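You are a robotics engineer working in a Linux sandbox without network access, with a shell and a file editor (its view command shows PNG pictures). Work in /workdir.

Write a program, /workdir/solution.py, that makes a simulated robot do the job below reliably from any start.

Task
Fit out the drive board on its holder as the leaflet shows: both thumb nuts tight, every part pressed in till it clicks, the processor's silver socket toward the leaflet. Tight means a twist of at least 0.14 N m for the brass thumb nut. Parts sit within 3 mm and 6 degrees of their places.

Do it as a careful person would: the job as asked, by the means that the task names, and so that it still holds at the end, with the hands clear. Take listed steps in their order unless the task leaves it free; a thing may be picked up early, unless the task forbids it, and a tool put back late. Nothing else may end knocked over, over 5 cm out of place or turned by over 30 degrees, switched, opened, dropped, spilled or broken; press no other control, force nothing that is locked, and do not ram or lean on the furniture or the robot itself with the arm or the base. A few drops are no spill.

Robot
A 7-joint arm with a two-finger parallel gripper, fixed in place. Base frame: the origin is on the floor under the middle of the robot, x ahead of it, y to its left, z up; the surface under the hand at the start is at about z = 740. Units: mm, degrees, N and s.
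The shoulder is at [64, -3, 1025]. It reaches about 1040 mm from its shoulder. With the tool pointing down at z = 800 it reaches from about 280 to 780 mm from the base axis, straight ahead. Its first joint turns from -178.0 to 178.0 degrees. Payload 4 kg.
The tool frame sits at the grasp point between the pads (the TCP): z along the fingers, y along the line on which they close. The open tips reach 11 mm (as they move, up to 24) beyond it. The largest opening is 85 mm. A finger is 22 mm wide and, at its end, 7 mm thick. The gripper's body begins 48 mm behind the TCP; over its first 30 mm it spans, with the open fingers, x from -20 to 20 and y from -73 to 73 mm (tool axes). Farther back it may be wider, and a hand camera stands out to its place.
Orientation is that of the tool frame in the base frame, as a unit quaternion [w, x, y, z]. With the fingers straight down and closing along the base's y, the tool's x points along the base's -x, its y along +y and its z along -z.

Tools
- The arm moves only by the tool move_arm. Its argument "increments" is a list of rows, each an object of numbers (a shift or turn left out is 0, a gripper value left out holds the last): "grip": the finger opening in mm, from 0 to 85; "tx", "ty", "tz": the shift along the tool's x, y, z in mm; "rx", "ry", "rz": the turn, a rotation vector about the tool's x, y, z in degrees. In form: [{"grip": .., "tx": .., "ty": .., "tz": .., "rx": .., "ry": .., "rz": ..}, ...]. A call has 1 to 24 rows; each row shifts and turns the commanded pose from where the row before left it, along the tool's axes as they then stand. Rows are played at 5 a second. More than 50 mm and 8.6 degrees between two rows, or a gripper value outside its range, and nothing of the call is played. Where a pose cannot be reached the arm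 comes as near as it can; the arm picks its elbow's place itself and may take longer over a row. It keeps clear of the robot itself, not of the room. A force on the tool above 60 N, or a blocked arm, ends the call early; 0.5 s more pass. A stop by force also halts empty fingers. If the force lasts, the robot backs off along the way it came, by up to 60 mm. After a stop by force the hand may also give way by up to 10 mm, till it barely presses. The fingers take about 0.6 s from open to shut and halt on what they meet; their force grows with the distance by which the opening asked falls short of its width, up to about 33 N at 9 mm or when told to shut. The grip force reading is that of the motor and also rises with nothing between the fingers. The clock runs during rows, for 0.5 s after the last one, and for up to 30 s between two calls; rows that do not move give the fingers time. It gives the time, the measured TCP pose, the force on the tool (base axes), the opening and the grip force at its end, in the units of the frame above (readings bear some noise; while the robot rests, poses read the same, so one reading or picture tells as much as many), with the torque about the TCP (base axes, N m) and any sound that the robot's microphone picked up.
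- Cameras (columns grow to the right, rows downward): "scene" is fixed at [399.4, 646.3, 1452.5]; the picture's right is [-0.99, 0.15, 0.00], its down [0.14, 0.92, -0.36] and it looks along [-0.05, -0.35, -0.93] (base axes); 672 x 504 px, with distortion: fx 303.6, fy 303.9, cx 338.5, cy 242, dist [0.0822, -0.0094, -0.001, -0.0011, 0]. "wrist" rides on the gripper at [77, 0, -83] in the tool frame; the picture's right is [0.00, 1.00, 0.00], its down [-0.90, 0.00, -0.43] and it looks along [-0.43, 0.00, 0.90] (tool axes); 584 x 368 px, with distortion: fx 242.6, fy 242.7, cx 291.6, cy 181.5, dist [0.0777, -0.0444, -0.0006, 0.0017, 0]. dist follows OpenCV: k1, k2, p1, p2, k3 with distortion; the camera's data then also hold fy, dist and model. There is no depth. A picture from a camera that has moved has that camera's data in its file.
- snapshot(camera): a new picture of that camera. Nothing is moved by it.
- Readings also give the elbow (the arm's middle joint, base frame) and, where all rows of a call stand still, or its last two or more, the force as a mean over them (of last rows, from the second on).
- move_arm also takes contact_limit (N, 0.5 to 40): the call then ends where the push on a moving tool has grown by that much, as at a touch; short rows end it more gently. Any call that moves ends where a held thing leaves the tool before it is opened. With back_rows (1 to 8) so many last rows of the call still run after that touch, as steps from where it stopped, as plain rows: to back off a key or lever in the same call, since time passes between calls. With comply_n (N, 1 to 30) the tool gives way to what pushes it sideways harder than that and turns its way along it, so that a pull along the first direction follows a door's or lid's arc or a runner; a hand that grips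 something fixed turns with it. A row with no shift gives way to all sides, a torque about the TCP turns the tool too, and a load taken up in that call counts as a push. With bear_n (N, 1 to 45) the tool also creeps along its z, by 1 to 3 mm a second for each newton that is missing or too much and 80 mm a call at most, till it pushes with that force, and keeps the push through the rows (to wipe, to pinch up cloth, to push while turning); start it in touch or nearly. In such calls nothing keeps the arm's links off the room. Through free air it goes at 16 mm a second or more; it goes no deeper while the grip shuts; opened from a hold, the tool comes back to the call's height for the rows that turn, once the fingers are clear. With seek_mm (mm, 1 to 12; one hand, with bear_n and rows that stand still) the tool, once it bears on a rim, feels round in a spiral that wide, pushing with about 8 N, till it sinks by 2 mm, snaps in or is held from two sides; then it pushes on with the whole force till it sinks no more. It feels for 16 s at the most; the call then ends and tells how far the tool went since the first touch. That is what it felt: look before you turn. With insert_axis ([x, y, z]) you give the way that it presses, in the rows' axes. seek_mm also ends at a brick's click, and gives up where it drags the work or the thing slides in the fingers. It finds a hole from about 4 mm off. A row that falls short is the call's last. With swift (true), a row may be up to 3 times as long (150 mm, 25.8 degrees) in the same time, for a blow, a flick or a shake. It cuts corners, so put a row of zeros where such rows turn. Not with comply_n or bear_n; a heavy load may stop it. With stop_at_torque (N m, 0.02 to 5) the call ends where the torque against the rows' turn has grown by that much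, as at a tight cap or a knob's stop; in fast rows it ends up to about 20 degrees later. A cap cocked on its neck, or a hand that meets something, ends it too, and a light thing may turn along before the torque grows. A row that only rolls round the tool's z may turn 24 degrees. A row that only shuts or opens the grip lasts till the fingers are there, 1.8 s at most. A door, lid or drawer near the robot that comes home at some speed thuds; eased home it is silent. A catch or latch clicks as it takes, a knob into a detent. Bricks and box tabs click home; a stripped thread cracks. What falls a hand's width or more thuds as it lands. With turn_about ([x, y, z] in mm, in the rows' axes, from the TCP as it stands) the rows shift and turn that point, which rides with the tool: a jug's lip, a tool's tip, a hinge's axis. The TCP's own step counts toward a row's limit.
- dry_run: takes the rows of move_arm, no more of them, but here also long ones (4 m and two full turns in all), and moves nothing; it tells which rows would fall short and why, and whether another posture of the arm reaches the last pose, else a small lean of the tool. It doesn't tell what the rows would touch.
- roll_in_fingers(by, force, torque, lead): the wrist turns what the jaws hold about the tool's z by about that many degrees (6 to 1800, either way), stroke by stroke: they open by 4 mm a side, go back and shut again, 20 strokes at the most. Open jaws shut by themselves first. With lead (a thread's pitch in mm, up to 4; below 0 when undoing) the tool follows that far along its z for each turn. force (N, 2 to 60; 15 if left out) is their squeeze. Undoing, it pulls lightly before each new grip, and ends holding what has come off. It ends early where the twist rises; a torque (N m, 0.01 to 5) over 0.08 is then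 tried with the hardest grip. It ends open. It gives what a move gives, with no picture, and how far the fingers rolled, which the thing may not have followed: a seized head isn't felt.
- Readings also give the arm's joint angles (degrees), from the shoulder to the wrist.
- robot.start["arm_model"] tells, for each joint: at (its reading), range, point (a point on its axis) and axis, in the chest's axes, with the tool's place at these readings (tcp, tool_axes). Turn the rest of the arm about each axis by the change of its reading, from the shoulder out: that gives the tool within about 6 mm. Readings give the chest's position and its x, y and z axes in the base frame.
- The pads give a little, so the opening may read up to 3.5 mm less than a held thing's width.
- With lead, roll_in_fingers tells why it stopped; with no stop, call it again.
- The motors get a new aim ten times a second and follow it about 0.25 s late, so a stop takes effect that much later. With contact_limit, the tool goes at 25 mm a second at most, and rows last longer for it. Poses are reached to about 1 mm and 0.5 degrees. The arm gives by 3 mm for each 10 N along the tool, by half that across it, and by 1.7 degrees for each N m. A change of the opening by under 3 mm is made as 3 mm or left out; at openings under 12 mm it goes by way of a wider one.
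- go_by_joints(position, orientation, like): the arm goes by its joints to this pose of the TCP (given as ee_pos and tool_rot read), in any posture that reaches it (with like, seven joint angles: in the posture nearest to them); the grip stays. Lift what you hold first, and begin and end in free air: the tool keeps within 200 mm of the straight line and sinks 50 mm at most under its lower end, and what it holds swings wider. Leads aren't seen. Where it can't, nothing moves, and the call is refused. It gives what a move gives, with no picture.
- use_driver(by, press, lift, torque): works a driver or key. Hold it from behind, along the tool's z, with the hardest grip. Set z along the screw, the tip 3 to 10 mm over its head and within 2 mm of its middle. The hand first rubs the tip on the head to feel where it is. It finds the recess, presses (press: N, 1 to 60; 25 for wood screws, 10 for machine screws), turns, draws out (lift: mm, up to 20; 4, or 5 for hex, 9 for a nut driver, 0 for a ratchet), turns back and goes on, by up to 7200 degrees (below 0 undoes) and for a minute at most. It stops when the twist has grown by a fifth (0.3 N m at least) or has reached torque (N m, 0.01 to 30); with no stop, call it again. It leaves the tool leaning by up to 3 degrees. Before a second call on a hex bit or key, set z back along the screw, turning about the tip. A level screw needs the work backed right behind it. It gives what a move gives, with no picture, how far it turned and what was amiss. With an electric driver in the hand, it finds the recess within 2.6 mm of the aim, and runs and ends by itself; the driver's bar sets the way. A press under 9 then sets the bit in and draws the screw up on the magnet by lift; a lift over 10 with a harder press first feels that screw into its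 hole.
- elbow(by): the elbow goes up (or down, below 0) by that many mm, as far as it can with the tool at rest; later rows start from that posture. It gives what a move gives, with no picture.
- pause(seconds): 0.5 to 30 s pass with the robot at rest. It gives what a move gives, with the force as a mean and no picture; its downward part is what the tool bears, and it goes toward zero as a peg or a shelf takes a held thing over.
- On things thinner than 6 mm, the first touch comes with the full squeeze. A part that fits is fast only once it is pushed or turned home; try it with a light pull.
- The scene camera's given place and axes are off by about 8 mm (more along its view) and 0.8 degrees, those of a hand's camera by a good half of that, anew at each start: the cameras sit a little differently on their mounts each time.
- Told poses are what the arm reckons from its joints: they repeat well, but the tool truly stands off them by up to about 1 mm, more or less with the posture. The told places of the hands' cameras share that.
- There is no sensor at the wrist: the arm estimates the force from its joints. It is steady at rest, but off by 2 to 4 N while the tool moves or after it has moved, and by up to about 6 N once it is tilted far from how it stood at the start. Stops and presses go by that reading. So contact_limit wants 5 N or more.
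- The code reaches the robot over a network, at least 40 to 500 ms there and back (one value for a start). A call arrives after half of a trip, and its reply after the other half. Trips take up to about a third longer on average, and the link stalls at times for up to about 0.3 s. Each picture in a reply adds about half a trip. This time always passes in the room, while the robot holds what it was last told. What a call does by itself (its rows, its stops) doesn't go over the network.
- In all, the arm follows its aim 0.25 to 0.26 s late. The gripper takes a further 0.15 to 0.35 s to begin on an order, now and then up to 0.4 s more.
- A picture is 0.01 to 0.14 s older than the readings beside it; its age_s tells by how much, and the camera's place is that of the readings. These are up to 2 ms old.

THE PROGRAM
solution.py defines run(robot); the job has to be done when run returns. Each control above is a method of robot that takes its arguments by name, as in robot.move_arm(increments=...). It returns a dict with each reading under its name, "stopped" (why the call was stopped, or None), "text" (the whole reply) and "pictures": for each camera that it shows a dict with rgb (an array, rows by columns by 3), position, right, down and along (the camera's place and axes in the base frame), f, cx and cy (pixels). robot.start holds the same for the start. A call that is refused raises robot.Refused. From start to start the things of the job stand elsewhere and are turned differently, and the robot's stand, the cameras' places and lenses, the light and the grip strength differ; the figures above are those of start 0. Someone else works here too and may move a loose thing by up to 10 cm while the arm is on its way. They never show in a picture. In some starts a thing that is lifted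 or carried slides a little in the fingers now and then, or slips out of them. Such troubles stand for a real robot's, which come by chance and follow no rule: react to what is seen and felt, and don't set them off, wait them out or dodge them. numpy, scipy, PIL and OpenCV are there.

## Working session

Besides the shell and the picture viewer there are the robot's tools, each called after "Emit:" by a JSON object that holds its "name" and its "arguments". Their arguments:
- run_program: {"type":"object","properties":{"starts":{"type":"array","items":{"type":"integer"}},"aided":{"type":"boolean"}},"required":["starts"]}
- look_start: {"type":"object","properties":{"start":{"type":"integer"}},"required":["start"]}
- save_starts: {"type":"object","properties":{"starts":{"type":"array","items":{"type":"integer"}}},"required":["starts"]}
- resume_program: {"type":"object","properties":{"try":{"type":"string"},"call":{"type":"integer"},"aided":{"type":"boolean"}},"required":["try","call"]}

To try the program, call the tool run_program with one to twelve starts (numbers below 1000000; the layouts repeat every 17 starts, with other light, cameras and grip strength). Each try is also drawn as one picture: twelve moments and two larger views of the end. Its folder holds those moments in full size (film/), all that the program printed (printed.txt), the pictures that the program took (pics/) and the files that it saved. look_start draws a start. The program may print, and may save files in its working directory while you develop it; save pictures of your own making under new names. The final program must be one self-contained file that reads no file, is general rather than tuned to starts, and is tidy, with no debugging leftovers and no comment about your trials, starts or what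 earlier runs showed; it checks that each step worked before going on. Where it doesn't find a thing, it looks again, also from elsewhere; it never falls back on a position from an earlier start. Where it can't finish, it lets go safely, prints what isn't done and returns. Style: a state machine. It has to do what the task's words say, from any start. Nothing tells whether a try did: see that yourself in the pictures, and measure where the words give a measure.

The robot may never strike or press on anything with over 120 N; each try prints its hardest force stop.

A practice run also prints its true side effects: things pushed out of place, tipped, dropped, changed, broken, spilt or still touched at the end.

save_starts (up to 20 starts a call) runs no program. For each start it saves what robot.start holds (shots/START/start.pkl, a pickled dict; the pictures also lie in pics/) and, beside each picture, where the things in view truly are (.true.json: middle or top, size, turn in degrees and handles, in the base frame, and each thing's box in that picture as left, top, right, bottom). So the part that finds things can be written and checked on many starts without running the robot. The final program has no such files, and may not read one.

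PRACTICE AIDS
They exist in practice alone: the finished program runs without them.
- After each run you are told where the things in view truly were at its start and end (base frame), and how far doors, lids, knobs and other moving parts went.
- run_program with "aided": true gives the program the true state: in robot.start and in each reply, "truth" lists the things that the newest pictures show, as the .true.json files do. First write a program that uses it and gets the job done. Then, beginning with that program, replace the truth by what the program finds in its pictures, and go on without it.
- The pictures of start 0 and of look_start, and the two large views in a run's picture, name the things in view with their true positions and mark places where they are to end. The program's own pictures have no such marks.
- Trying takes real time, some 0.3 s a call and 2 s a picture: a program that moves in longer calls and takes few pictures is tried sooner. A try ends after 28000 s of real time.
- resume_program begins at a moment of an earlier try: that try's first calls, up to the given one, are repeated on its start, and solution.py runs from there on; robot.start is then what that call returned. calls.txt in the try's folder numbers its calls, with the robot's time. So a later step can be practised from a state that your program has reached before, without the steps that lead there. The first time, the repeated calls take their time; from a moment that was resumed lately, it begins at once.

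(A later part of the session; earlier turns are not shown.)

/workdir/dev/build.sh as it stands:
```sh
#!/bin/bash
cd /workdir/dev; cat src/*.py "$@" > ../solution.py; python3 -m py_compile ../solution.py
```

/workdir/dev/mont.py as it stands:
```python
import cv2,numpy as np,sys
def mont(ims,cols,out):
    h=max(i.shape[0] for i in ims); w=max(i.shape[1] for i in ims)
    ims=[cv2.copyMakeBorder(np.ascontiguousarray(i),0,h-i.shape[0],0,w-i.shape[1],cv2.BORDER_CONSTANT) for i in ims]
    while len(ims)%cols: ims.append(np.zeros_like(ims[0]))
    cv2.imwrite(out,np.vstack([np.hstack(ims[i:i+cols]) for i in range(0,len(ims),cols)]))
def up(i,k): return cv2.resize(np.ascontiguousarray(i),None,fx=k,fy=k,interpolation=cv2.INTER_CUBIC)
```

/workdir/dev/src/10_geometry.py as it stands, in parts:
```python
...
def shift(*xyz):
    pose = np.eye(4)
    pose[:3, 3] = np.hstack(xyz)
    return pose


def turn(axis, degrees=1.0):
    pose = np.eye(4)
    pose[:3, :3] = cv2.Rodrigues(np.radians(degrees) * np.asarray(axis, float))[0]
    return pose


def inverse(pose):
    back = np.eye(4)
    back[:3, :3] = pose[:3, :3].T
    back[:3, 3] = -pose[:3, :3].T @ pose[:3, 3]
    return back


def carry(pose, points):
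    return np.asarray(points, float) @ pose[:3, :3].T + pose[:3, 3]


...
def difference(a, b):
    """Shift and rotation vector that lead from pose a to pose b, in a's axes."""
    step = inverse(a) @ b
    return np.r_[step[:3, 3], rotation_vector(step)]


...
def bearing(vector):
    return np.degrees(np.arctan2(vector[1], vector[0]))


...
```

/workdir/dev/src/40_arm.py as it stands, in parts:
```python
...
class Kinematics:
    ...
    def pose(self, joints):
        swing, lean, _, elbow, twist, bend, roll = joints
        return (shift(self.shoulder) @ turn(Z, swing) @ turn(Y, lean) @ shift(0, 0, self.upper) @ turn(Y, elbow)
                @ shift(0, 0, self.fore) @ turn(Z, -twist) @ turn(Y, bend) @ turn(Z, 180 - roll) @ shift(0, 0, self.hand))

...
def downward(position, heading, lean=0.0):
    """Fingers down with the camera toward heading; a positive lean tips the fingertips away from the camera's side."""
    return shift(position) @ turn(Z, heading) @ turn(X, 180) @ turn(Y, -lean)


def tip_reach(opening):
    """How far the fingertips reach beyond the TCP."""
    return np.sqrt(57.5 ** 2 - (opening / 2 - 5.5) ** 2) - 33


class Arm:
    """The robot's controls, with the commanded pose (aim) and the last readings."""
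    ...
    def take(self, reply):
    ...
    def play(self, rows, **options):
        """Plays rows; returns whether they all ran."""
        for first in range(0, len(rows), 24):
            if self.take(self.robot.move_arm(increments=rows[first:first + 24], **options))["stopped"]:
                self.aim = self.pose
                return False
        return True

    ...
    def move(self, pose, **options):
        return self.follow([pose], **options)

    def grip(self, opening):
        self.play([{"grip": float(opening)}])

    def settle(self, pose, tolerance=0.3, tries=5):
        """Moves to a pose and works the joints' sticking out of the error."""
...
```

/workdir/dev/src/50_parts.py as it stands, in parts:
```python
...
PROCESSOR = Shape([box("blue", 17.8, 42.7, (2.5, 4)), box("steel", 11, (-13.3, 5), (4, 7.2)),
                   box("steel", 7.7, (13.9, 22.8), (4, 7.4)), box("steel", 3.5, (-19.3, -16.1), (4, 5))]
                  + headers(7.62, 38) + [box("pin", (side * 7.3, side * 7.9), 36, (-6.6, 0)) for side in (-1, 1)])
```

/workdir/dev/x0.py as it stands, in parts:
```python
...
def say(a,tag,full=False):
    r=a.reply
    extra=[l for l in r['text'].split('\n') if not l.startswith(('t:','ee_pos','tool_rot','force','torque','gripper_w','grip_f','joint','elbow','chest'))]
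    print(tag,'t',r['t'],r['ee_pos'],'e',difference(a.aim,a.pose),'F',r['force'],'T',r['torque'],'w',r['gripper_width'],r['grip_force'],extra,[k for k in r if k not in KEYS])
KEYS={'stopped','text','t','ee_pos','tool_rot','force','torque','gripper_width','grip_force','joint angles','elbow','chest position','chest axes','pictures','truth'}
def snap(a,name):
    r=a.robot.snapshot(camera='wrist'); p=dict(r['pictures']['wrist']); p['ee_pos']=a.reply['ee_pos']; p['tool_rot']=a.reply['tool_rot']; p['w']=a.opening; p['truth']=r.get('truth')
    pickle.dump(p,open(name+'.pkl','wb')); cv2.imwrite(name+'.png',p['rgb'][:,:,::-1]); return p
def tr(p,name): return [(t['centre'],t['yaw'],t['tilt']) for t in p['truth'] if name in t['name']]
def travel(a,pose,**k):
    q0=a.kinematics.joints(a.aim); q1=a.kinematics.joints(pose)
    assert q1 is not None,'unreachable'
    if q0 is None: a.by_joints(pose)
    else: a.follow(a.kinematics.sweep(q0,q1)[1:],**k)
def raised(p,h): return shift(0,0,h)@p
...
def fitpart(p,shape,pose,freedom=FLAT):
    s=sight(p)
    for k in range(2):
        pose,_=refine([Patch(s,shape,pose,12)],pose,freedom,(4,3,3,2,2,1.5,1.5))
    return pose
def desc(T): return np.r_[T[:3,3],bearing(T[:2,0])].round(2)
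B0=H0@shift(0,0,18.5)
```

View /workdir/dev/m0.png

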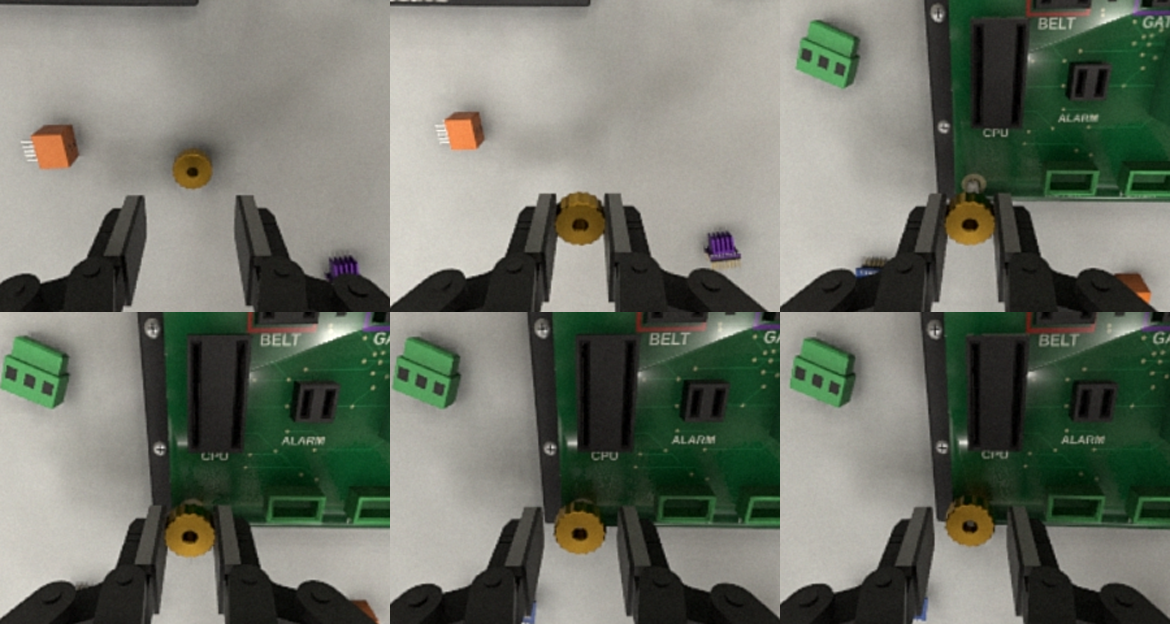

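```bash
cd /workdir/dev; tail -3 ../runs/009*/calls.txt; cat > x2.py <<'EOF'
def run(robot):
    a=Arm(robot); K=a.kinematics
    T=downward([518.6,270.8,786],0)
    T[:3,:3]=downward([0,0,0],bearing(a.pose[:2,0]))[:3,:3]
    a.settle(T); say(a,'at')
    for i in range(3):
        r=a.take(robot.roll_in_fingers(by=720,force=15,torque=0.2,lead=0.8)); say(a,'roll'); p=snap(a,'n%d'%(5+i)); print(tr(p,'nut'))
        if r['fingers rolled']<700 and i>0: break
    a.aim=a.pose; a.move(raised(a.pose,60),opening=36)
    P=shift(446,322,746.6)@turn(Z,-7)
    G=downward(carry(P,[0,0,0.5+tip_reach(18)]),-7+90)
    travel(a,raised(G,45),opening=34); p=snap(a,'c0')
    P=fitpart(p,PROCESSOR,P); print(desc(P))
    G=downward(carry(P,[0,0,0.5+tip_reach(18)]),bearing(P[:2,1]))
    a.settle(G); say(a,'at'); a.grip(0); say(a,'grip'); p=snap(a,'c1')
    hold=inverse(a.pose)@P
    a.move(raised(G,70),step=20); say(a,'lift'); p=snap(a,'c2')
    T=B0@shift(-66,2,8.2)@inverse(hold)
    travel(a,raised(T,40)); say(a,'over'); p=snap(a,'c3')
    a.settle(raised(T,10),tolerance=0.2); say(a,'hover'); p=snap(a,'c4'); print(tr(p,'proc'))
    a.move(raised(T,-1),contact_limit=5); say(a,'down'); print(a.pose[2,3]-T[2,3]); p=snap(a,'c5'); print(tr(p,'proc'))
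    for i in range(8):
        a.move(raised(a.aim,-1.5)); say(a,'push'); print(a.pose[2,3]-T[2,3])
        if a.force[2]>30: break
    p=snap(a,'c6'); print(tr(p,'proc'))
EOF
./build.sh x0.py x2.py
```

```text
44 184.8 s snapshot
45 243.8 s roll_in_fingers
46 244.2 s snapshot
```

Emit:
{"name": "resume_program", "arguments": {"try": "009_start0", "call": 45, "aided": true}}

```text
start 0: the program ran to its end; ended at 310 s after 39 calls; force stops 0; side effects: db cpu is still touched; picture: runs/010_start0/film.png
truly, at the start (base frame, mm): green drive board middle [566.0, 505.0, 754.0], turned -119.0 degrees; brass thumb nut middle [700.0, 376.0, 747.0], turned 135.0 degrees; brass thumb nut middle [422.0, 102.0, 747.0], turned -146.0 degrees; blue processor module middle [446.0, 322.0, 747.0], turned -7.0 degrees; red motor driver middle [600.0, -82.0, 747.0], turned 89.0 degrees; purple motor driver middle [343.0, 4.0, 747.0], turned 10.0 degrees; white motor driver middle [767.0, -50.0, 747.0], turned 148.0 degrees; orange relay middle [435.0, 178.0, 748.0], turned 92.0 degrees; round buzzer middle [645.0, 256.0, 749.0], turned 141.0 degrees; yellow fuse middle [604.0, 44.0, 742.0], turned 67.0 degrees; green terminal block middle [579.0, 333.0, 746.0], turned -114.0 degrees; green terminal block middle [521.0, 21.0, 746.0], turned 51.0 degrees; grey speed knob middle [639.0, -82.0, 748.0], turned 28.0 degrees
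truly, at the end (base frame, mm): green drive board middle [570.0, 195.0, 772.0], turned -90.0 degrees; brass thumb nut middle [700.0, 376.0, 747.0], turned 135.0 degrees; brass thumb nut middle [519.0, 271.0, 767.0], turned -178.0 degrees; blue processor module middle [572.0, 263.0, 776.0], turned -90.0 degrees; red motor driver middle [600.0, -82.0, 747.0], turned 89.0 degrees; purple motor driver middle [343.0, 4.0, 747.0], turned 10.0 degrees; orange relay middle [435.0, 178.0, 748.0], turned 92.0 degrees; round buzzer middle [645.0, 256.0, 749.0], turned 141.0 degrees; yellow fuse middle [604.0, 44.0, 742.0], turned 67.0 degrees; green terminal block middle [579.0, 333.0, 746.0], turned -114.0 degrees; green terminal block middle [521.0, 21.0, 746.0], turned 51.0 degrees; grey speed knob middle [639.0, -82.0, 748.0], turned 28.0 degrees; grey fuse stand middle [690.0, 120.0, 744.0], turned -90.0 degrees; board leaflet middle [871.0, 194.0, 873.0], turned -87.0 degrees; small gripper middle [515.0, -155.0, 801.0], turned -90.0 degrees; wooden gripper stand middle [515.0, -155.0, 786.0], turned -90.0 degrees
] e [-0.21  1.06 -0.21  0.09  0.08 -0.01] F [2.7, -0.4, 0.0] T [0.03, 0.25, -0.06] w 14.9 33.2 [] ["joints allow a turn about the tool's z of"]
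over t 292.6 [572.9, 261.5, 834.1] e [ 0.54  0.37 -0.1   0.02 -0.12  0.12] F [0.8, 0.8, 1.2] T [-0.14, 0.15, -0.03] w 14.9 33.2 [] ["joints allow a turn about the tool's z of"]
hover t 299.1 [572.6, 261.8, 803.6] e [ 1.16  0.47  0.54  0.09 -0.04  0.04] F [3.1, 2.3, -0.1] T [-0.33, 0.4, -0.07] w 14.9 32.5 [] ["joints allow a turn about the tool's z of"]
[([571.0, 263.0, 779.0], -90.0, 10)]
down t 300.9 [572.6, 261.8, 801.6] e [0. 0. 0. 0. 0. 0.] F [3.1, 0.1, 0.4] T [0.0, 0.43, -0.04] w 14.9 33.5 ["stopped in row 1: the force on the tool changed by as much as was asked; the commanded pose now lies on the row's line, as far along as the tool got"] ["joints allow a turn about the tool's z of", 'stopped in row 1']
7.600000000000023
[([571.0, 263.0, 777.0], -90.0, 10)]
push t 302.3 [572.7, 261.8, 801.6] e [ 0.11 -0.   -1.5   0.    0.    0.  ] F [2.8, 0.0, 1.9] T [-0.01, 0.43, -0.03] w 14.9 33.5 [] ["joints allow a turn about the tool's z of"]
7.600000000000023
push t 303.3 [572.7, 261.8, 801.6] e [ 0.11 -0.01 -3.    0.11  0.11  0.  ] F [1.9, -0.7, 5.4] T [0.02, 0.43, -0.03] w 14.9 32.7 [] ["joints allow a turn about the tool's z of"]
7.600000000000023
push t 304.3 [572.7, 261.8, 801.6] e [ 0.12 -0.01 -4.5   0.11  0.11  0.  ] F [1.4, -1.0, 7.1] T [0.02, 0.47, -0.03] w 14.9 33.3 [] ["joints allow a turn about the tool's z of"]
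7.600000000000023
push t 305.4 [572.8, 261.8, 801.6] e [ 0.22 -0.01 -6.    0.23  0.11  0.  ] F [0.3, -1.7, 10.3] T [0.03, 0.5, -0.01] w 14.9 32.3 [] ["joints allow a turn about the tool's z of"]
7.600000000000023
push t 306.4 [572.8, 261.8, 801.6] e [ 0.23 -0.01 -7.5   0.23  0.11  0.  ] F [-0.3, -2.0, 11.8] T [0.03, 0.51, 0.0] w 14.9 32.8 [] ["joints allow a turn about the tool's z of"]
7.600000000000023
push t 307.4 [572.9, 261.8, 801.5] e [ 0.34 -0.02 -8.9   0.23  0.11  0.  ] F [-1.3, -2.6, 15.0] T [0.02, 0.55, 0.0] w 14.9 32.9 [] ["joints allow a turn about the tool's z of"]
7.5
push t 308.4 [572.9, 261.8, 801.5] e [  0.34  -0.02 -10.4    0.23   0.11   0.  ] F [-1.8, -3.0, 16.5] T [0.02, 0.58, 0.0] w 14.9 32.6 [] ["joints allow a turn about the tool's z of"]
7.5
push t 309.4 [573.0, 261.8, 801.4] e [  0.45  -0.02 -11.8    0.23   0.11   0.  ] F [-1.0, -3.4, 19.2] T [0.04, 0.65, -0.02] w 14.9 32.5 [] ["joints allow a turn about the tool's z of"]
7.399999999999977
[([572.0, 263.0, 776.0], -90.0, 9)]
```

```bash
cd /workdir/dev; python3 -c "
from mont import *
import glob
ims=[cv2.imread(glob.glob(f'../runs/010*/c{i}.png')[0])[60:300,140:440] for i in (0,1,3,4,5,6)]
mont([up(i,1.3) for i in ims],3,'m0.png')"; cat ../runs/010*/calls.txt | tail -45 | paste - - -
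```

```text
40 67.5 s snapshot	41 125.6 s roll_in_fingers	42 125.9 s snapshot
43 184.0 s roll_in_fingers	44 184.3 s snapshot	45 243.0 s roll_in_fingers
46 244.2 s move_arm	47 245.2 s move_arm	48 260.1 s roll_in_fingers
49 260.4 s snapshot	50 272.0 s roll_in_fingers	51 272.3 s snapshot
52 274.2 s move_arm	53 278.3 s move_arm	54 278.6 s snapshot
55 280.0 s move_arm	56 281.0 s move_arm	57 282.0 s move_arm
58 283.0 s move_arm	59 284.0 s move_arm	60 284.9 s move_arm
61 286.4 s move_arm	62 286.6 s snapshot	63 288.4 s move_arm
64 288.7 s snapshot	65 292.6 s move_arm	66 292.9 s snapshot
67 294.1 s move_arm	68 295.1 s move_arm	69 296.1 s move_arm
70 297.1 s move_arm	71 298.1 s move_arm	72 299.1 s move_arm
73 299.4 s snapshot	74 300.9 s move_arm	75 301.2 s snapshot
76 302.3 s move_arm	77 303.3 s move_arm	78 304.3 s move_arm
79 305.4 s move_arm	80 306.4 s move_arm	81 307.4 s move_arm
82 308.4 s move_arm	83 309.4 s move_arm	84 309.7 s snapshot
```

View /workdir/dev/m0.png

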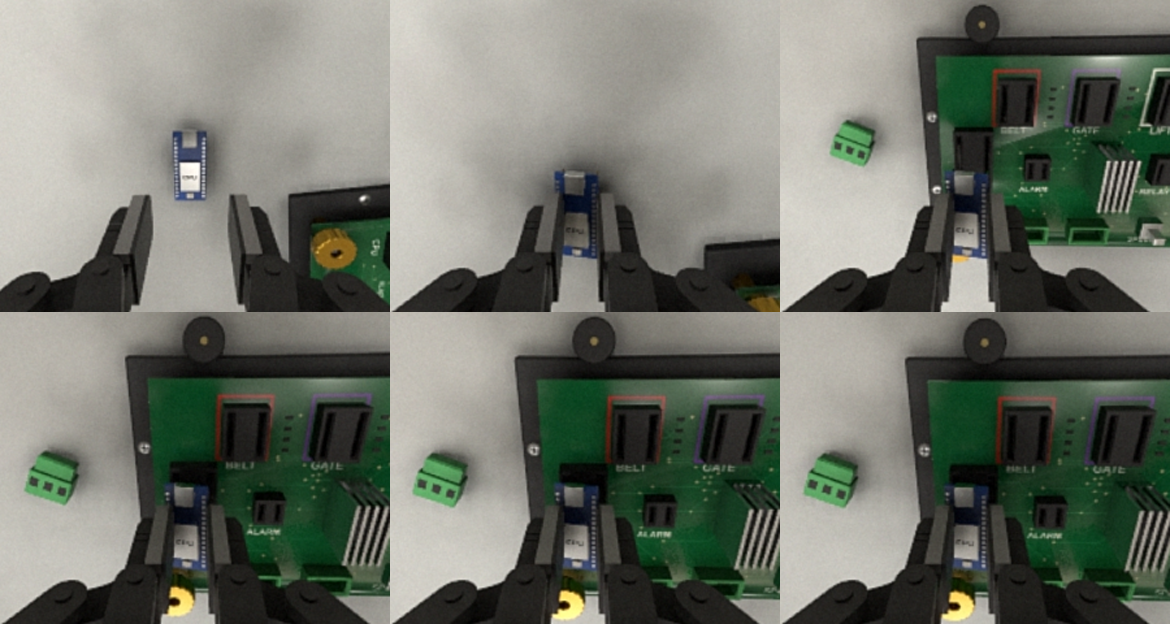

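```bash
cd /workdir; head -14 runs/010*/printed.txt; cd dev; python3 -c "
from mont import *
import glob
ims=[cv2.imread(glob.glob(f'../runs/010*/c{i}.png')[0])[160:280,230:350] for i in (1,2,3)]
mont([up(i,3.5) for i in ims],3,'m0.png')"
```

```text
at t 245.2 [518.4, 271.0, 786.2] e [-0.28 -0.47 -0.27  0.19 -0.39 -0.21] F [2.1, -0.7, -0.7] T [0.06, 0.23, -0.08] w 31.9 0.1 [] ["joints allow a turn about the tool's z of"]
roll t 260.1 [518.0, 271.2, 785.7] e [-0.69 -0.66  0.23  0.08  0.07 -0.78] F [1.8, 0.3, -2.2] T [-0.01, 0.15, -0.22] w 31.9 0.0 ['mean force: [1.79, 0.41, -2.15]', 'fingers rolled: 45.0', 'strokes: 2', 'stopped: the twist at the wrist rose to the torque asked for'] ['mean force', 'fingers rolled', 'strokes']
[([700.0, 376.0, 747.0], 135.0, 0), ([519.0, 271.0, 767.0], -177.0, 0)]
roll t 272.0 [517.5, 271.2, 785.8] e [-1.19 -0.65  0.13 -0.04 -0.05  3.46] F [2.4, 1.5, 1.4] T [-0.23, 0.3, 0.02] w 31.9 0.0 ['mean force: [2.24, 1.57, 1.45]', 'fingers rolled: 2.0', 'strokes: 2', 'stopped: the twist at the wrist rose to the torque asked for'] ['mean force', 'fingers rolled', 'strokes']
[([700.0, 376.0, 747.0], 135.0, 0), ([519.0, 271.0, 767.0], -178.0, 0)]
[445.07 322.53 746.6   -6.66]
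at t 284.9 [444.1, 323.3, 771.3] e [ 0.33 -0.01 -0.32  0.15  0.24 -0.04] F [2.4, 1.1, -1.4] T [-0.15, 0.35, 0.0] w 32.9 0.0 [] ["joints allow a turn about the tool's z of"]
grip t 286.4 [445.0, 323.4, 773.6] e [ 0.52  0.88 -2.62  0.16  0.4  -0.04] F [3.0, 0.7, 3.9] T [-0.02, 0.4, -0.08] w 14.9 32.9 ['mean force: [2.58, 0.72, 2.25]'] ['mean force', "joints allow a turn about the tool's z of"]
lift t 288.4 [446.1, 322.2, 841.7] e [-0.21  1.06 -0.21  0.09  0.08 -0.01] F [2.7, -0.4, 0.0] T [0.03, 0.25, -0.06] w 14.9 33.2 [] ["joints allow a turn about the tool's z of"]
over t 292.6 [572.9, 261.5, 834.1] e [ 0.54  0.37 -0.1   0.02 -0.12  0.12] F [0.8, 0.8, 1.2] T [-0.14, 0.15, -0.03] w 14.9 33.2 [] ["joints allow a turn about the tool's z of"]
hover t 299.1 [572.6, 261.8, 803.6] e [ 1.16  0.47  0.54  0.09 -0.04  0.04] F [3.1, 2.3, -0.1] T [-0.33, 0.4, -0.07] w 14.9 32.5 [] ["joints allow a turn about the tool's z of"]
[([571.0, 263.0, 779.0], -90.0, 10)]
down t 300.9 [572.6, 261.8, 801.6] e [0. 0. 0. 0. 0. 0.] F [3.1, 0.1, 0.4] T [0.0, 0.43, -0.04] w 14.9 33.5 ["stopped in row 1: the force on the tool changed by as much as was asked; the commanded pose now lies on the row's line, as far along as the tool got"] ["joints allow a turn about the tool's z of", 'stopped in row 1']
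7.600000000000023
```

View /workdir/dev/m0.png

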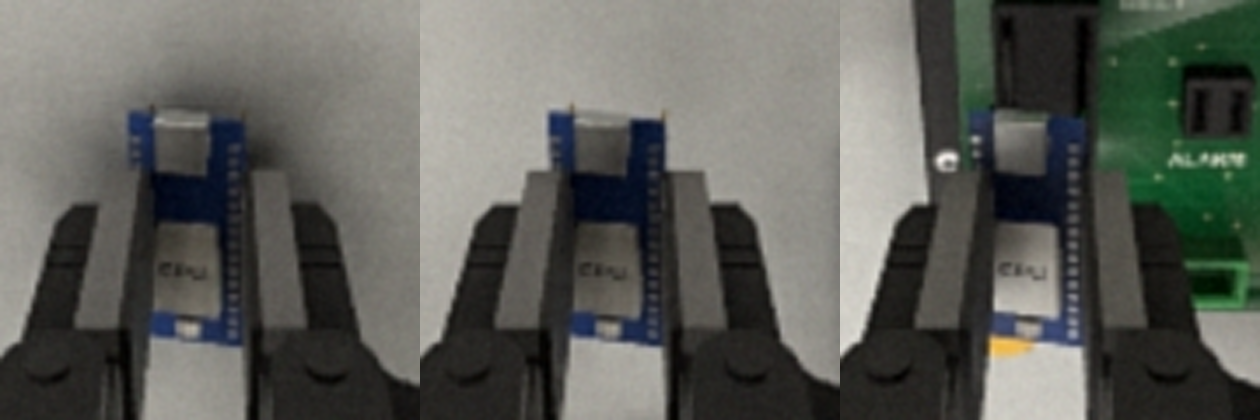

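```bash
cd /workdir/dev; cat > x2.py <<'EOF'
def touch(a,G,tag):
    a.move(raised(G,8)); a.move(raised(G,-8),contact_limit=6); z0=a.pose[2,3]
    a.move(raised(a.aim,-2)); print(tag,'w',a.opening,'z',z0,a.pose[2,3],'F',a.force); a.aim=a.pose; a.move(raised(G,15))
def run(robot):
    a=Arm(robot); K=a.kinematics
    travel(a,downward([430,260,800],83),opening=0)
    for w in (0,18,33,60):
        a.grip(w); touch(a,downward([430,260,740+tip_reach(w)],83),'flat')
    a.grip(18)
    for lean in (15,30,45):
        G=downward([430,260,740],83,lean); G=shift(-tip_reach(18)*G[:3,2]+[0,0,11*np.sin(np.radians(lean))])@G
        print(lean,'expected',G[2,3]); touch(a,G,'lean')
    a.move(raised(a.aim,30))
    P=shift(445.07,322.53,746.6)@turn(Z,-6.66)
    G=downward(carry(P,[0,0,-2.5+tip_reach(18)]),bearing(P[:2,1]))
    travel(a,raised(G,45),opening=28); 
    a.settle(G); say(a,'at'); a.grip(22); say(a,'grip'); a.grip(14); say(a,'grip'); a.grip(0); say(a,'grip'); p=snap(a,'c1')
    hold=inverse(a.pose)@P
    a.move(raised(G,70),step=20); say(a,'lift'); p=snap(a,'c2'); print(tr(p,'proc'))
EOF
./build.sh x0.py x2.py
```

```text
(no output)
```

Emit:
{"name": "resume_program", "arguments": {"try": "010_start0", "call": 52, "aided": true}}

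```text
start 0: the program ran to its end; ended at 331 s after 44 calls; force stops 0; side effects: db cpu is still touched; picture: runs/011_start0/film.png
truly, at the start (base frame, mm): green drive board middle [566.0, 505.0, 754.0], turned -119.0 degrees; brass thumb nut middle [700.0, 376.0, 747.0], turned 135.0 degrees; brass thumb nut middle [422.0, 102.0, 747.0], turned -146.0 degrees; blue processor module middle [446.0, 322.0, 747.0], turned -7.0 degrees; red motor driver middle [600.0, -82.0, 747.0], turned 89.0 degrees; purple motor driver middle [343.0, 4.0, 747.0], turned 10.0 degrees; white motor driver middle [767.0, -50.0, 747.0], turned 148.0 degrees; orange relay middle [435.0, 178.0, 748.0], turned 92.0 degrees; round buzzer middle [645.0, 256.0, 749.0], turned 141.0 degrees; yellow fuse middle [604.0, 44.0, 742.0], turned 67.0 degrees; green terminal block middle [579.0, 333.0, 746.0], turned -114.0 degrees; green terminal block middle [521.0, 21.0, 746.0], turned 51.0 degrees; grey speed knob middle [639.0, -82.0, 748.0], turned 28.0 degrees
truly, at the end (base frame, mm): green drive board middle [570.0, 195.0, 772.0], turned -90.0 degrees; brass thumb nut middle [700.0, 376.0, 747.0], turned 135.0 degrees; brass thumb nut middle [519.0, 271.0, 767.0], turned -178.0 degrees; blue processor module middle [445.0, 322.0, 816.0], turned -6.0 degrees; red motor driver middle [600.0, -82.0, 747.0], turned 89.0 degrees; purple motor driver middle [343.0, 4.0, 747.0], turned 10.0 degrees; white motor driver middle [767.0, -50.0, 747.0], turned 148.0 degrees; orange relay middle [435.0, 178.0, 748.0], turned 92.0 degrees; round buzzer middle [645.0, 256.0, 749.0], turned 141.0 degrees; yellow fuse middle [604.0, 44.0, 742.0], turned 67.0 degrees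; green terminal block middle [579.0, 333.0, 746.0], turned -114.0 degrees; green terminal block middle [521.0, 21.0, 746.0], turned 51.0 degrees; grey speed knob middle [639.0, -82.0, 748.0], turned 28.0 degrees; grey fuse stand middle [690.0, 120.0, 744.0], turned -90.0 degrees; board leaflet middle [871.0, 194.0, 873.0], turned -87.0 degrees
flat w 0.0 z 763.1 763.1 F [2.8 0.3 3.2]
flat w 18.0 z 763.3 763.3 F [0.2 0.5 3.9]
flat w 32.9 z 762.5 762.4 F [-1.4 -0.8  4.1]
flat w 60.1 z 758.2 758.1 F [3.1 1.3 4.1]
15 expected 766.4092046578714
lean w 17.7 z 765.4 765.4 F [ 1.3 -1.   3.8]
30 expected 766.6252862524562
lean w 17.7 z 765.6 765.6 F [ 2.7 -1.3  3.3]
45 expected 765.026898589302
lean w 17.7 z 764.2 764.2 F [ 2.2 -1.7  5.1]
at t 324.2 [445.0, 322.4, 767.2] e [ 0.41 -0.02  2.83 -0.14  0.09 -0.25] F [1.8, 0.9, -0.9] T [-0.24, 0.19, 0.04] w 27.6 0.0 [] ["joints allow a turn about the tool's z of"]
grip t 325.6 [445.0, 322.5, 767.8] e [ 0.51 -0.04  2.23 -0.22  0.17 -0.25] F [1.7, 1.2, 0.2] T [-0.32, 0.2, 0.08] w 21.7 0.1 ['mean force: [1.65, 1.14, 0.19]'] ['mean force', "joints allow a turn about the tool's z of"]
grip t 327.0 [445.0, 322.5, 767.8] e [ 0.51 -0.04  2.23 -0.22  0.17 -0.25] F [1.5, 1.2, 0.2] T [-0.32, 0.18, 0.09] w 18.0 19.3 ['mean force: [1.66, 1.15, 0.17]'] ['mean force', "joints allow a turn about the tool's z of"]
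grip t 328.5 [445.0, 322.5, 767.8] e [ 0.51 -0.04  2.23 -0.22  0.17 -0.25] F [1.7, 1.2, 0.1] T [-0.3, 0.19, 0.11] w 18.0 32.9 ['mean force: [1.65, 1.15, 0.18]'] ['mean force', "joints allow a turn about the tool's z of"]
lift t 330.5 [444.5, 322.8, 836.2] e [ 0.2  -0.6   2.29  0.09  0.08 -0.01] F [2.0, 2.1, -0.3] T [-0.37, 0.22, -0.01] w 18.0 32.6 [] ["joints allow a turn about the tool's z of"]
[([445.0, 322.0, 816.0], -6.0, 0)]
```

```bash
cd /workdir; cat runs/011*/printed.txt; cd dev; python3 -c "
from mont import *
import glob
ims=[cv2.imread(glob.glob(f'../runs/011*/c{i}.png')[0])[160:280,230:350] for i in (1,2)]
mont([up(i,3.5) for i in ims],3,'m0.png')"
```

```text
flat w 0.0 z 763.1 763.1 F [2.8 0.3 3.2]
flat w 18.0 z 763.3 763.3 F [0.2 0.5 3.9]
flat w 32.9 z 762.5 762.4 F [-1.4 -0.8  4.1]
flat w 60.1 z 758.2 758.1 F [3.1 1.3 4.1]
15 expected 766.4092046578714
lean w 17.7 z 765.4 765.4 F [ 1.3 -1.   3.8]
30 expected 766.6252862524562
lean w 17.7 z 765.6 765.6 F [ 2.7 -1.3  3.3]
45 expected 765.026898589302
lean w 17.7 z 764.2 764.2 F [ 2.2 -1.7  5.1]
at t 324.2 [445.0, 322.4, 767.2] e [ 0.41 -0.02  2.83 -0.14  0.09 -0.25] F [1.8, 0.9, -0.9] T [-0.24, 0.19, 0.04] w 27.6 0.0 [] ["joints allow a turn about the tool's z of"]
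grip t 325.6 [445.0, 322.5, 767.8] e [ 0.51 -0.04  2.23 -0.22  0.17 -0.25] F [1.7, 1.2, 0.2] T [-0.32, 0.2, 0.08] w 21.7 0.1 ['mean force: [1.65, 1.14, 0.19]'] ['mean force', "joints allow a turn about the tool's z of"]
grip t 327.0 [445.0, 322.5, 767.8] e [ 0.51 -0.04  2.23 -0.22  0.17 -0.25] F [1.5, 1.2, 0.2] T [-0.32, 0.18, 0.09] w 18.0 19.3 ['mean force: [1.66, 1.15, 0.17]'] ['mean force', "joints allow a turn about the tool's z of"]
grip t 328.5 [445.0, 322.5, 767.8] e [ 0.51 -0.04  2.23 -0.22  0.17 -0.25] F [1.7, 1.2, 0.1] T [-0.3, 0.19, 0.11] w 18.0 32.9 ['mean force: [1.65, 1.15, 0.18]'] ['mean force', "joints allow a turn about the tool's z of"]
lift t 330.5 [444.5, 322.8, 836.2] e [ 0.2  -0.6   2.29  0.09  0.08 -0.01] F [2.0, 2.1, -0.3] T [-0.37, 0.22, -0.01] w 18.0 32.6 [] ["joints allow a turn about the tool's z of"]
[([445.0, 322.0, 816.0], -6.0, 0)]
```

View /workdir/dev/m0.png

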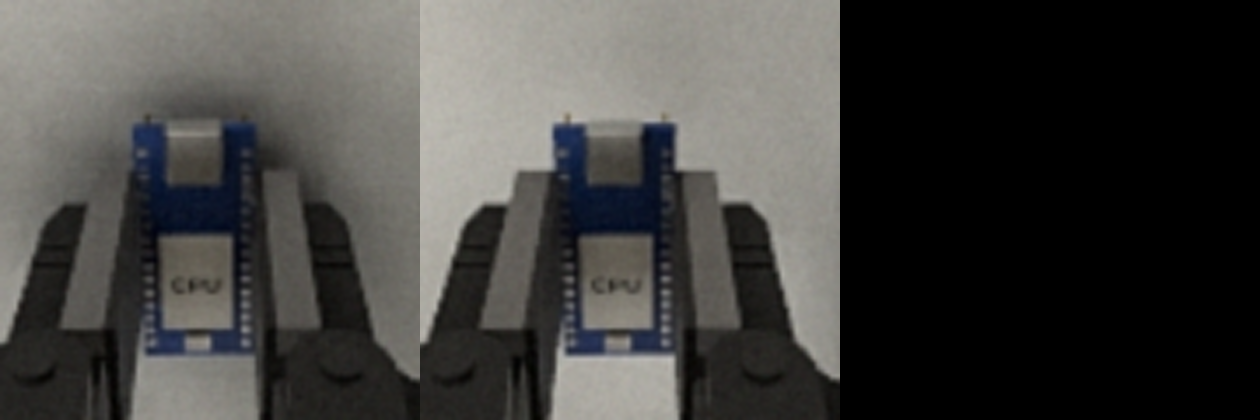

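```bash
cd /workdir/dev; tail -2 ../runs/011*/calls.txt; sed -i 's/5.5) \*\* 2) - 33/5.5) ** 2) - 34/' src/40_arm.py; cat > x2.py <<'EOF'
def run(robot):
    a=Arm(robot); K=a.kinematics
    P=shift(445.07,322.53,746.9)@turn(Z,-6.66)
    G=downward([445.0,322.5,767.8],bearing(P[:2,1]))
    hold=inverse(G)@P; print(hold)
    T=B0@shift(-66,2,8.2+0.6)@inverse(hold)
    travel(a,raised(T,40)); say(a,'over'); p=snap(a,'c3')
    a.settle(raised(T,10),tolerance=0.2); say(a,'hover'); print(difference(a.pose,raised(T,10))); p=snap(a,'c4'); print(tr(p,'proc'))
    a.move(raised(a.aim,-11),contact_limit=5); say(a,'down'); print(a.pose[2,3]-T[2,3]); p=snap(a,'c5'); print(tr(p,'proc'))
    for i in range(6):
        a.move(raised(a.aim,-2.5)); say(a,'push'); print(a.pose[2,3]-T[2,3])
        if a.force[2]>30: break
    p=snap(a,'c6'); print(tr(p,'proc'))
    a.move(raised(a.aim,a.pose[2,3]-a.aim[2,3])); a.grip(28); a.move(raised(a.aim,25)); p=snap(a,'c7'); print(tr(p,'proc'))
    a.grip(0); a.move(raised(a.aim,-25),contact_limit=5); say(a,'down'); print(a.pose[2,3]-T[2,3])
    for i in range(9):
        a.move(raised(a.aim,-2.5)); say(a,'push'); print(a.pose[2,3]-T[2,3])
        if a.force[2]>40: break
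    a.move(raised(a.aim,50)); p=snap(a,'c8'); print(tr(p,'proc'))
EOF
sed -i "s/,\[k for k in r if k not in KEYS\])/)/" x0.py
./build.sh x0.py x2.py
```

```text
95 330.5 s move_arm
96 330.8 s snapshot
```

Emit:
{"name": "resume_program", "arguments": {"try": "011_start0", "call": 95, "aided": true}}

```text
start 0: the program ran to its end; ended at 368 s after 35 calls; force stops 0; side effects: none; picture: runs/012_start0/film.png
truly, at the start (base frame, mm): green drive board middle [566.0, 505.0, 754.0], turned -119.0 degrees; brass thumb nut middle [700.0, 376.0, 747.0], turned 135.0 degrees; brass thumb nut middle [422.0, 102.0, 747.0], turned -146.0 degrees; blue processor module middle [446.0, 322.0, 747.0], turned -7.0 degrees; red motor driver middle [600.0, -82.0, 747.0], turned 89.0 degrees; purple motor driver middle [343.0, 4.0, 747.0], turned 10.0 degrees; white motor driver middle [767.0, -50.0, 747.0], turned 148.0 degrees; orange relay middle [435.0, 178.0, 748.0], turned 92.0 degrees; round buzzer middle [645.0, 256.0, 749.0], turned 141.0 degrees; yellow fuse middle [604.0, 44.0, 742.0], turned 67.0 degrees; green terminal block middle [579.0, 333.0, 746.0], turned -114.0 degrees; green terminal block middle [521.0, 21.0, 746.0], turned 51.0 degrees; grey speed knob middle [639.0, -82.0, 748.0], turned 28.0 degrees
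truly, at the end (base frame, mm): green drive board middle [570.0, 195.0, 772.0], turned -90.0 degrees; brass thumb nut middle [700.0, 376.0, 747.0], turned 135.0 degrees; brass thumb nut middle [519.0, 271.0, 767.0], turned -178.0 degrees; blue processor module middle [571.0, 261.0, 772.0], turned -91.0 degrees; red motor driver middle [600.0, -82.0, 747.0], turned 89.0 degrees; purple motor driver middle [343.0, 4.0, 747.0], turned 10.0 degrees; orange relay middle [435.0, 178.0, 748.0], turned 92.0 degrees; round buzzer middle [645.0, 256.0, 749.0], turned 141.0 degrees; yellow fuse middle [604.0, 44.0, 742.0], turned 67.0 degrees; green terminal block middle [579.0, 333.0, 746.0], turned -114.0 degrees; green terminal block middle [521.0, 21.0, 746.0], turned 51.0 degrees; grey speed knob middle [639.0, -82.0, 748.0], turned 28.0 degrees; grey fuse stand middle [690.0, 120.0, 744.0], turned -90.0 degrees; board leaflet middle [871.0, 194.0, 873.0], turned -87.0 degrees; small gripper middle [515.0, -155.0, 801.0], turned -90.0 degrees; wooden gripper stand middle [515.0, -155.0, 786.0], turned -90.0 degrees
5.7] e [ 0.29 -0.18 -5.    0.11 -0.   -0.  ] F [1.3, -0.5, 8.7] T [-0.14, 0.34, 0.12] w 18.0 32.3 []
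7.200000000000159
push t 346.1 [572.3, 262.0, 795.7] e [ 0.28 -0.17 -7.5   0.11 -0.   -0.  ] F [0.1, -1.0, 11.8] T [-0.16, 0.37, 0.09] w 18.0 33.2 []
7.200000000000159
push t 347.1 [572.3, 262.0, 795.6] e [ 0.28 -0.16 -9.9   0.11 -0.   -0.  ] F [-1.4, -1.8, 16.7] T [-0.2, 0.45, 0.1] w 18.0 33.3 []
7.100000000000136
push t 348.1 [572.3, 262.0, 795.6] e [  0.28  -0.15 -12.4    0.11  -0.    -0.  ] F [-2.4, -2.4, 19.9] T [-0.21, 0.5, 0.08] w 18.0 32.8 []
7.100000000000136
push t 349.1 [572.3, 262.0, 795.6] e [  0.27  -0.14 -14.9    0.11   0.11   0.  ] F [-4.3, -3.3, 24.8] T [-0.24, 0.46, 0.09] w 18.0 32.6 []
7.100000000000136
[([572.0, 262.0, 775.0], -90.0, 0)]
[([571.0, 261.0, 772.0], -90.0, 10)]
down t 357.0 [572.0, 261.7, 803.5] e [0. 0. 0. 0. 0. 0.] F [2.6, 0.3, 0.6] T [-0.1, 0.4, -0.01] w 0.0 22.8 ["stopped in row 1: the force on the tool changed by as much as was asked; the commanded pose now lies on the row's line, as far along as the tool got"]
15.000000000000114
push t 358.0 [572.1, 261.8, 803.3] e [ 0.09 -0.09 -2.3  -0.    0.   -0.11] F [1.3, -0.3, 4.6] T [-0.12, 0.5, -0.01] w 0.0 23.2 []
14.800000000000068
push t 359.0 [572.2, 261.8, 803.2] e [ 0.18 -0.08 -4.7  -0.    0.   -0.11] F [0.5, -0.8, 7.9] T [-0.12, 0.53, 0.01] w 0.0 23.3 []
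14.70000000000016
push t 360.0 [572.2, 261.8, 803.1] e [ 0.17 -0.07 -7.1   0.11  0.11 -0.11] F [0.9, -1.5, 10.6] T [-0.13, 0.57, 0.01] w 0.0 23.7 []
14.600000000000136
push t 361.0 [572.2, 261.8, 803.0] e [ 0.16 -0.06 -9.5   0.11  0.   -0.11] F [-0.7, -2.1, 15.5] T [-0.17, 0.64, 0.01] w 0.0 22.5 []
14.500000000000114
push t 362.0 [572.0, 261.6, 802.9] e [ -0.05   0.15 -11.9    0.11   0.    -0.11] F [-1.7, -2.7, 18.8] T [-0.18, 0.69, 0.03] w 0.0 22.7 []
14.400000000000091
push t 363.0 [572.1, 261.6, 802.9] e [  0.04   0.16 -14.4    0.11  -0.11  -0.12] F [-3.1, -3.6, 23.5] T [-0.18, 0.82, 0.03] w 0.0 22.8 []
14.400000000000091
push t 364.0 [572.1, 261.7, 802.8] e [  0.03   0.07 -16.8    0.11  -0.11  -0.12] F [-4.2, -4.2, 26.8] T [-0.19, 0.83, 0.02] w 0.0 23.0 []
14.300000000000068
push t 365.0 [572.2, 261.7, 802.8] e [  0.12   0.08 -19.3    0.11  -0.11  -0.12] F [-5.1, -4.7, 29.9] T [-0.23, 0.9, 0.03] w 0.0 23.1 []
14.300000000000068
push t 366.0 [572.2, 261.7, 802.7] e [  0.11   0.09 -21.7    0.23  -0.11  -0.12] F [-6.6, -5.6, 34.9] T [-0.23, 1.0, 0.04] w 0.0 22.9 []
14.20000000000016
[([571.0, 261.0, 772.0], -91.0, 10)]
```

```bash
cd /workdir; cat runs/012*/printed.txt | cut -c1-250; cd dev; python3 -c "
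from mont import *
import glob
ims=[cv2.imread(glob.glob(f'../runs/012*/c{i}.png')[0])[130:280,230:350] for i in (4,6,7,8)]
mont([up(i,2.5) for i in ims],4,'m0.png')"
```

```text
[[-0.    1.    0.    0.04]
 [ 1.    0.    0.    0.07]
 [ 0.    0.   -1.   20.9 ]
 [ 0.    0.    0.    1.  ]]
over t 334.3 [572.1, 262.0, 828.9] e [ 0.64 -0.23 -0.4  -0.23  0.34 -0.34] F [1.5, 2.8, -0.1] T [-0.47, 0.17, 0.06] w 18.0 33.4 []
hover t 340.8 [571.8, 261.7, 798.6] e [ 1.38 -0.26 -0.94 -0.39  0.21 -0.16] F [2.2, -0.6, -0.7] T [0.11, 0.23, 0.05] w 18.0 32.6 []
[-0.34 -0.07  0.1   0.23  0.11 -0.  ]
[([571.0, 262.0, 778.0], -90.0, 0)]
down t 342.6 [572.0, 261.8, 795.7] e [0. 0. 0. 0. 0. 0.] F [3.1, 1.1, 1.4] T [-0.16, 0.39, 0.1] w 18.0 32.6 ["stopped in row 1: the force on the tool changed by as much as was asked; the commanded pose now lies on the row's line, as far along as the 
7.200000000000159
[([572.0, 262.0, 775.0], -90.0, 0)]
push t 344.1 [572.3, 262.0, 795.7] e [ 0.29 -0.19 -2.5   0.    0.    0.  ] F [1.9, 0.5, 3.9] T [-0.1, 0.28, 0.08] w 18.0 32.5 []
7.200000000000159
push t 345.1 [572.3, 262.0, 795.7] e [ 0.29 -0.18 -5.    0.11 -0.   -0.  ] F [1.3, -0.5, 8.7] T [-0.14, 0.34, 0.12] w 18.0 32.3 []
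7.200000000000159
push t 346.1 [572.3, 262.0, 795.7] e [ 0.28 -0.17 -7.5   0.11 -0.   -0.  ] F [0.1, -1.0, 11.8] T [-0.16, 0.37, 0.09] w 18.0 33.2 []
7.200000000000159
push t 347.1 [572.3, 262.0, 795.6] e [ 0.28 -0.16 -9.9   0.11 -0.   -0.  ] F [-1.4, -1.8, 16.7] T [-0.2, 0.45, 0.1] w 18.0 33.3 []
7.100000000000136
push t 348.1 [572.3, 262.0, 795.6] e [  0.28  -0.15 -12.4    0.11  -0.    -0.  ] F [-2.4, -2.4, 19.9] T [-0.21, 0.5, 0.08] w 18.0 32.8 []
7.100000000000136
push t 349.1 [572.3, 262.0, 795.6] e [  0.27  -0.14 -14.9    0.11   0.11   0.  ] F [-4.3, -3.3, 24.8] T [-0.24, 0.46, 0.09] w 18.0 32.6 []
7.100000000000136
[([572.0, 262.0, 775.0], -90.0, 0)]
[([571.0, 261.0, 772.0], -90.0, 10)]
down t 357.0 [572.0, 261.7, 803.5] e [0. 0. 0. 0. 0. 0.] F [2.6, 0.3, 0.6] T [-0.1, 0.4, -0.01] w 0.0 22.8 ["stopped in row 1: the force on the tool changed by as much as was asked; the commanded pose now lies on the row's line, as far along as the t
15.000000000000114
push t 358.0 [572.1, 261.8, 803.3] e [ 0.09 -0.09 -2.3  -0.    0.   -0.11] F [1.3, -0.3, 4.6] T [-0.12, 0.5, -0.01] w 0.0 23.2 []
14.800000000000068
push t 359.0 [572.2, 261.8, 803.2] e [ 0.18 -0.08 -4.7  -0.    0.   -0.11] F [0.5, -0.8, 7.9] T [-0.12, 0.53, 0.01] w 0.0 23.3 []
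14.70000000000016
push t 360.0 [572.2, 261.8, 803.1] e [ 0.17 -0.07 -7.1   0.11  0.11 -0.11] F [0.9, -1.5, 10.6] T [-0.13, 0.57, 0.01] w 0.0 23.7 []
14.600000000000136
push t 361.0 [572.2, 261.8, 803.0] e [ 0.16 -0.06 -9.5   0.11  0.   -0.11] F [-0.7, -2.1, 15.5] T [-0.17, 0.64, 0.01] w 0.0 22.5 []
14.500000000000114
push t 362.0 [572.0, 261.6, 802.9] e [ -0.05   0.15 -11.9    0.11   0.    -0.11] F [-1.7, -2.7, 18.8] T [-0.18, 0.69, 0.03] w 0.0 22.7 []
14.400000000000091
push t 363.0 [572.1, 261.6, 802.9] e [  0.04   0.16 -14.4    0.11  -0.11  -0.12] F [-3.1, -3.6, 23.5] T [-0.18, 0.82, 0.03] w 0.0 22.8 []
14.400000000000091
push t 364.0 [572.1, 261.7, 802.8] e [  0.03   0.07 -16.8    0.11  -0.11  -0.12] F [-4.2, -4.2, 26.8] T [-0.19, 0.83, 0.02] w 0.0 23.0 []
14.300000000000068
push t 365.0 [572.2, 261.7, 802.8] e [  0.12   0.08 -19.3    0.11  -0.11  -0.12] F [-5.1, -4.7, 29.9] T [-0.23, 0.9, 0.03] w 0.0 23.1 []
14.300000000000068
push t 366.0 [572.2, 261.7, 802.7] e [  0.11   0.09 -21.7    0.23  -0.11  -0.12] F [-6.6, -5.6, 34.9] T [-0.23, 1.0, 0.04] w 0.0 22.9 []
14.20000000000016
[([571.0, 261.0, 772.0], -91.0, 10)]
```

View /workdir/dev/m0.png

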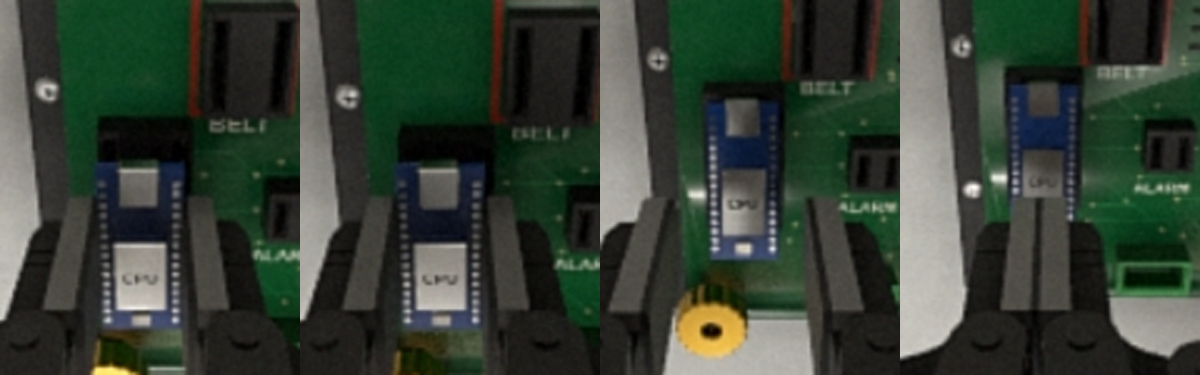

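```bash
cd /workdir/dev; sed -n 95,108p ../runs/012*/calls.txt | paste - - - -; cat > x2.py <<'EOF'
def run(robot):
    a=Arm(robot); K=a.kinematics
    z0=a.pose[2,3]-7.2
    a.play([{}]*3,bear_n=25,seek_mm=2); say(a,'seek'); print(a.pose[2,3]-z0)
    p=snap(a,'c6'); print(tr(p,'proc'))
    a.aim=a.pose; a.grip(28); say(a,'open'); a.move(raised(a.aim,35)); say(a,'up'); p=snap(a,'c7'); print(tr(p,'proc'))
    a.grip(0); a.move(raised(a.aim,-35),contact_limit=5); say(a,'down'); print(a.pose[2,3]-z0)
    for i in range(9):
        a.move(raised(a.aim,-2.5)); say(a,'push'); print(a.pose[2,3]-z0)
        if a.force[2]>40: break
    a.move(raised(a.aim,50),opening=50); p=snap(a,'c8'); print(tr(p,'proc'))
EOF
./build.sh x0.py x2.py
```

```text
95 330.5 s move_arm	96 334.3 s move_arm	97 334.6 s snapshot	98 335.8 s move_arm
99 336.8 s move_arm	100 337.8 s move_arm	101 338.8 s move_arm	102 339.8 s move_arm
103 340.8 s move_arm	104 341.1 s snapshot	105 342.6 s move_arm	106 342.9 s snapshot
107 344.1 s move_arm	108 345.1 s move_arm		
```

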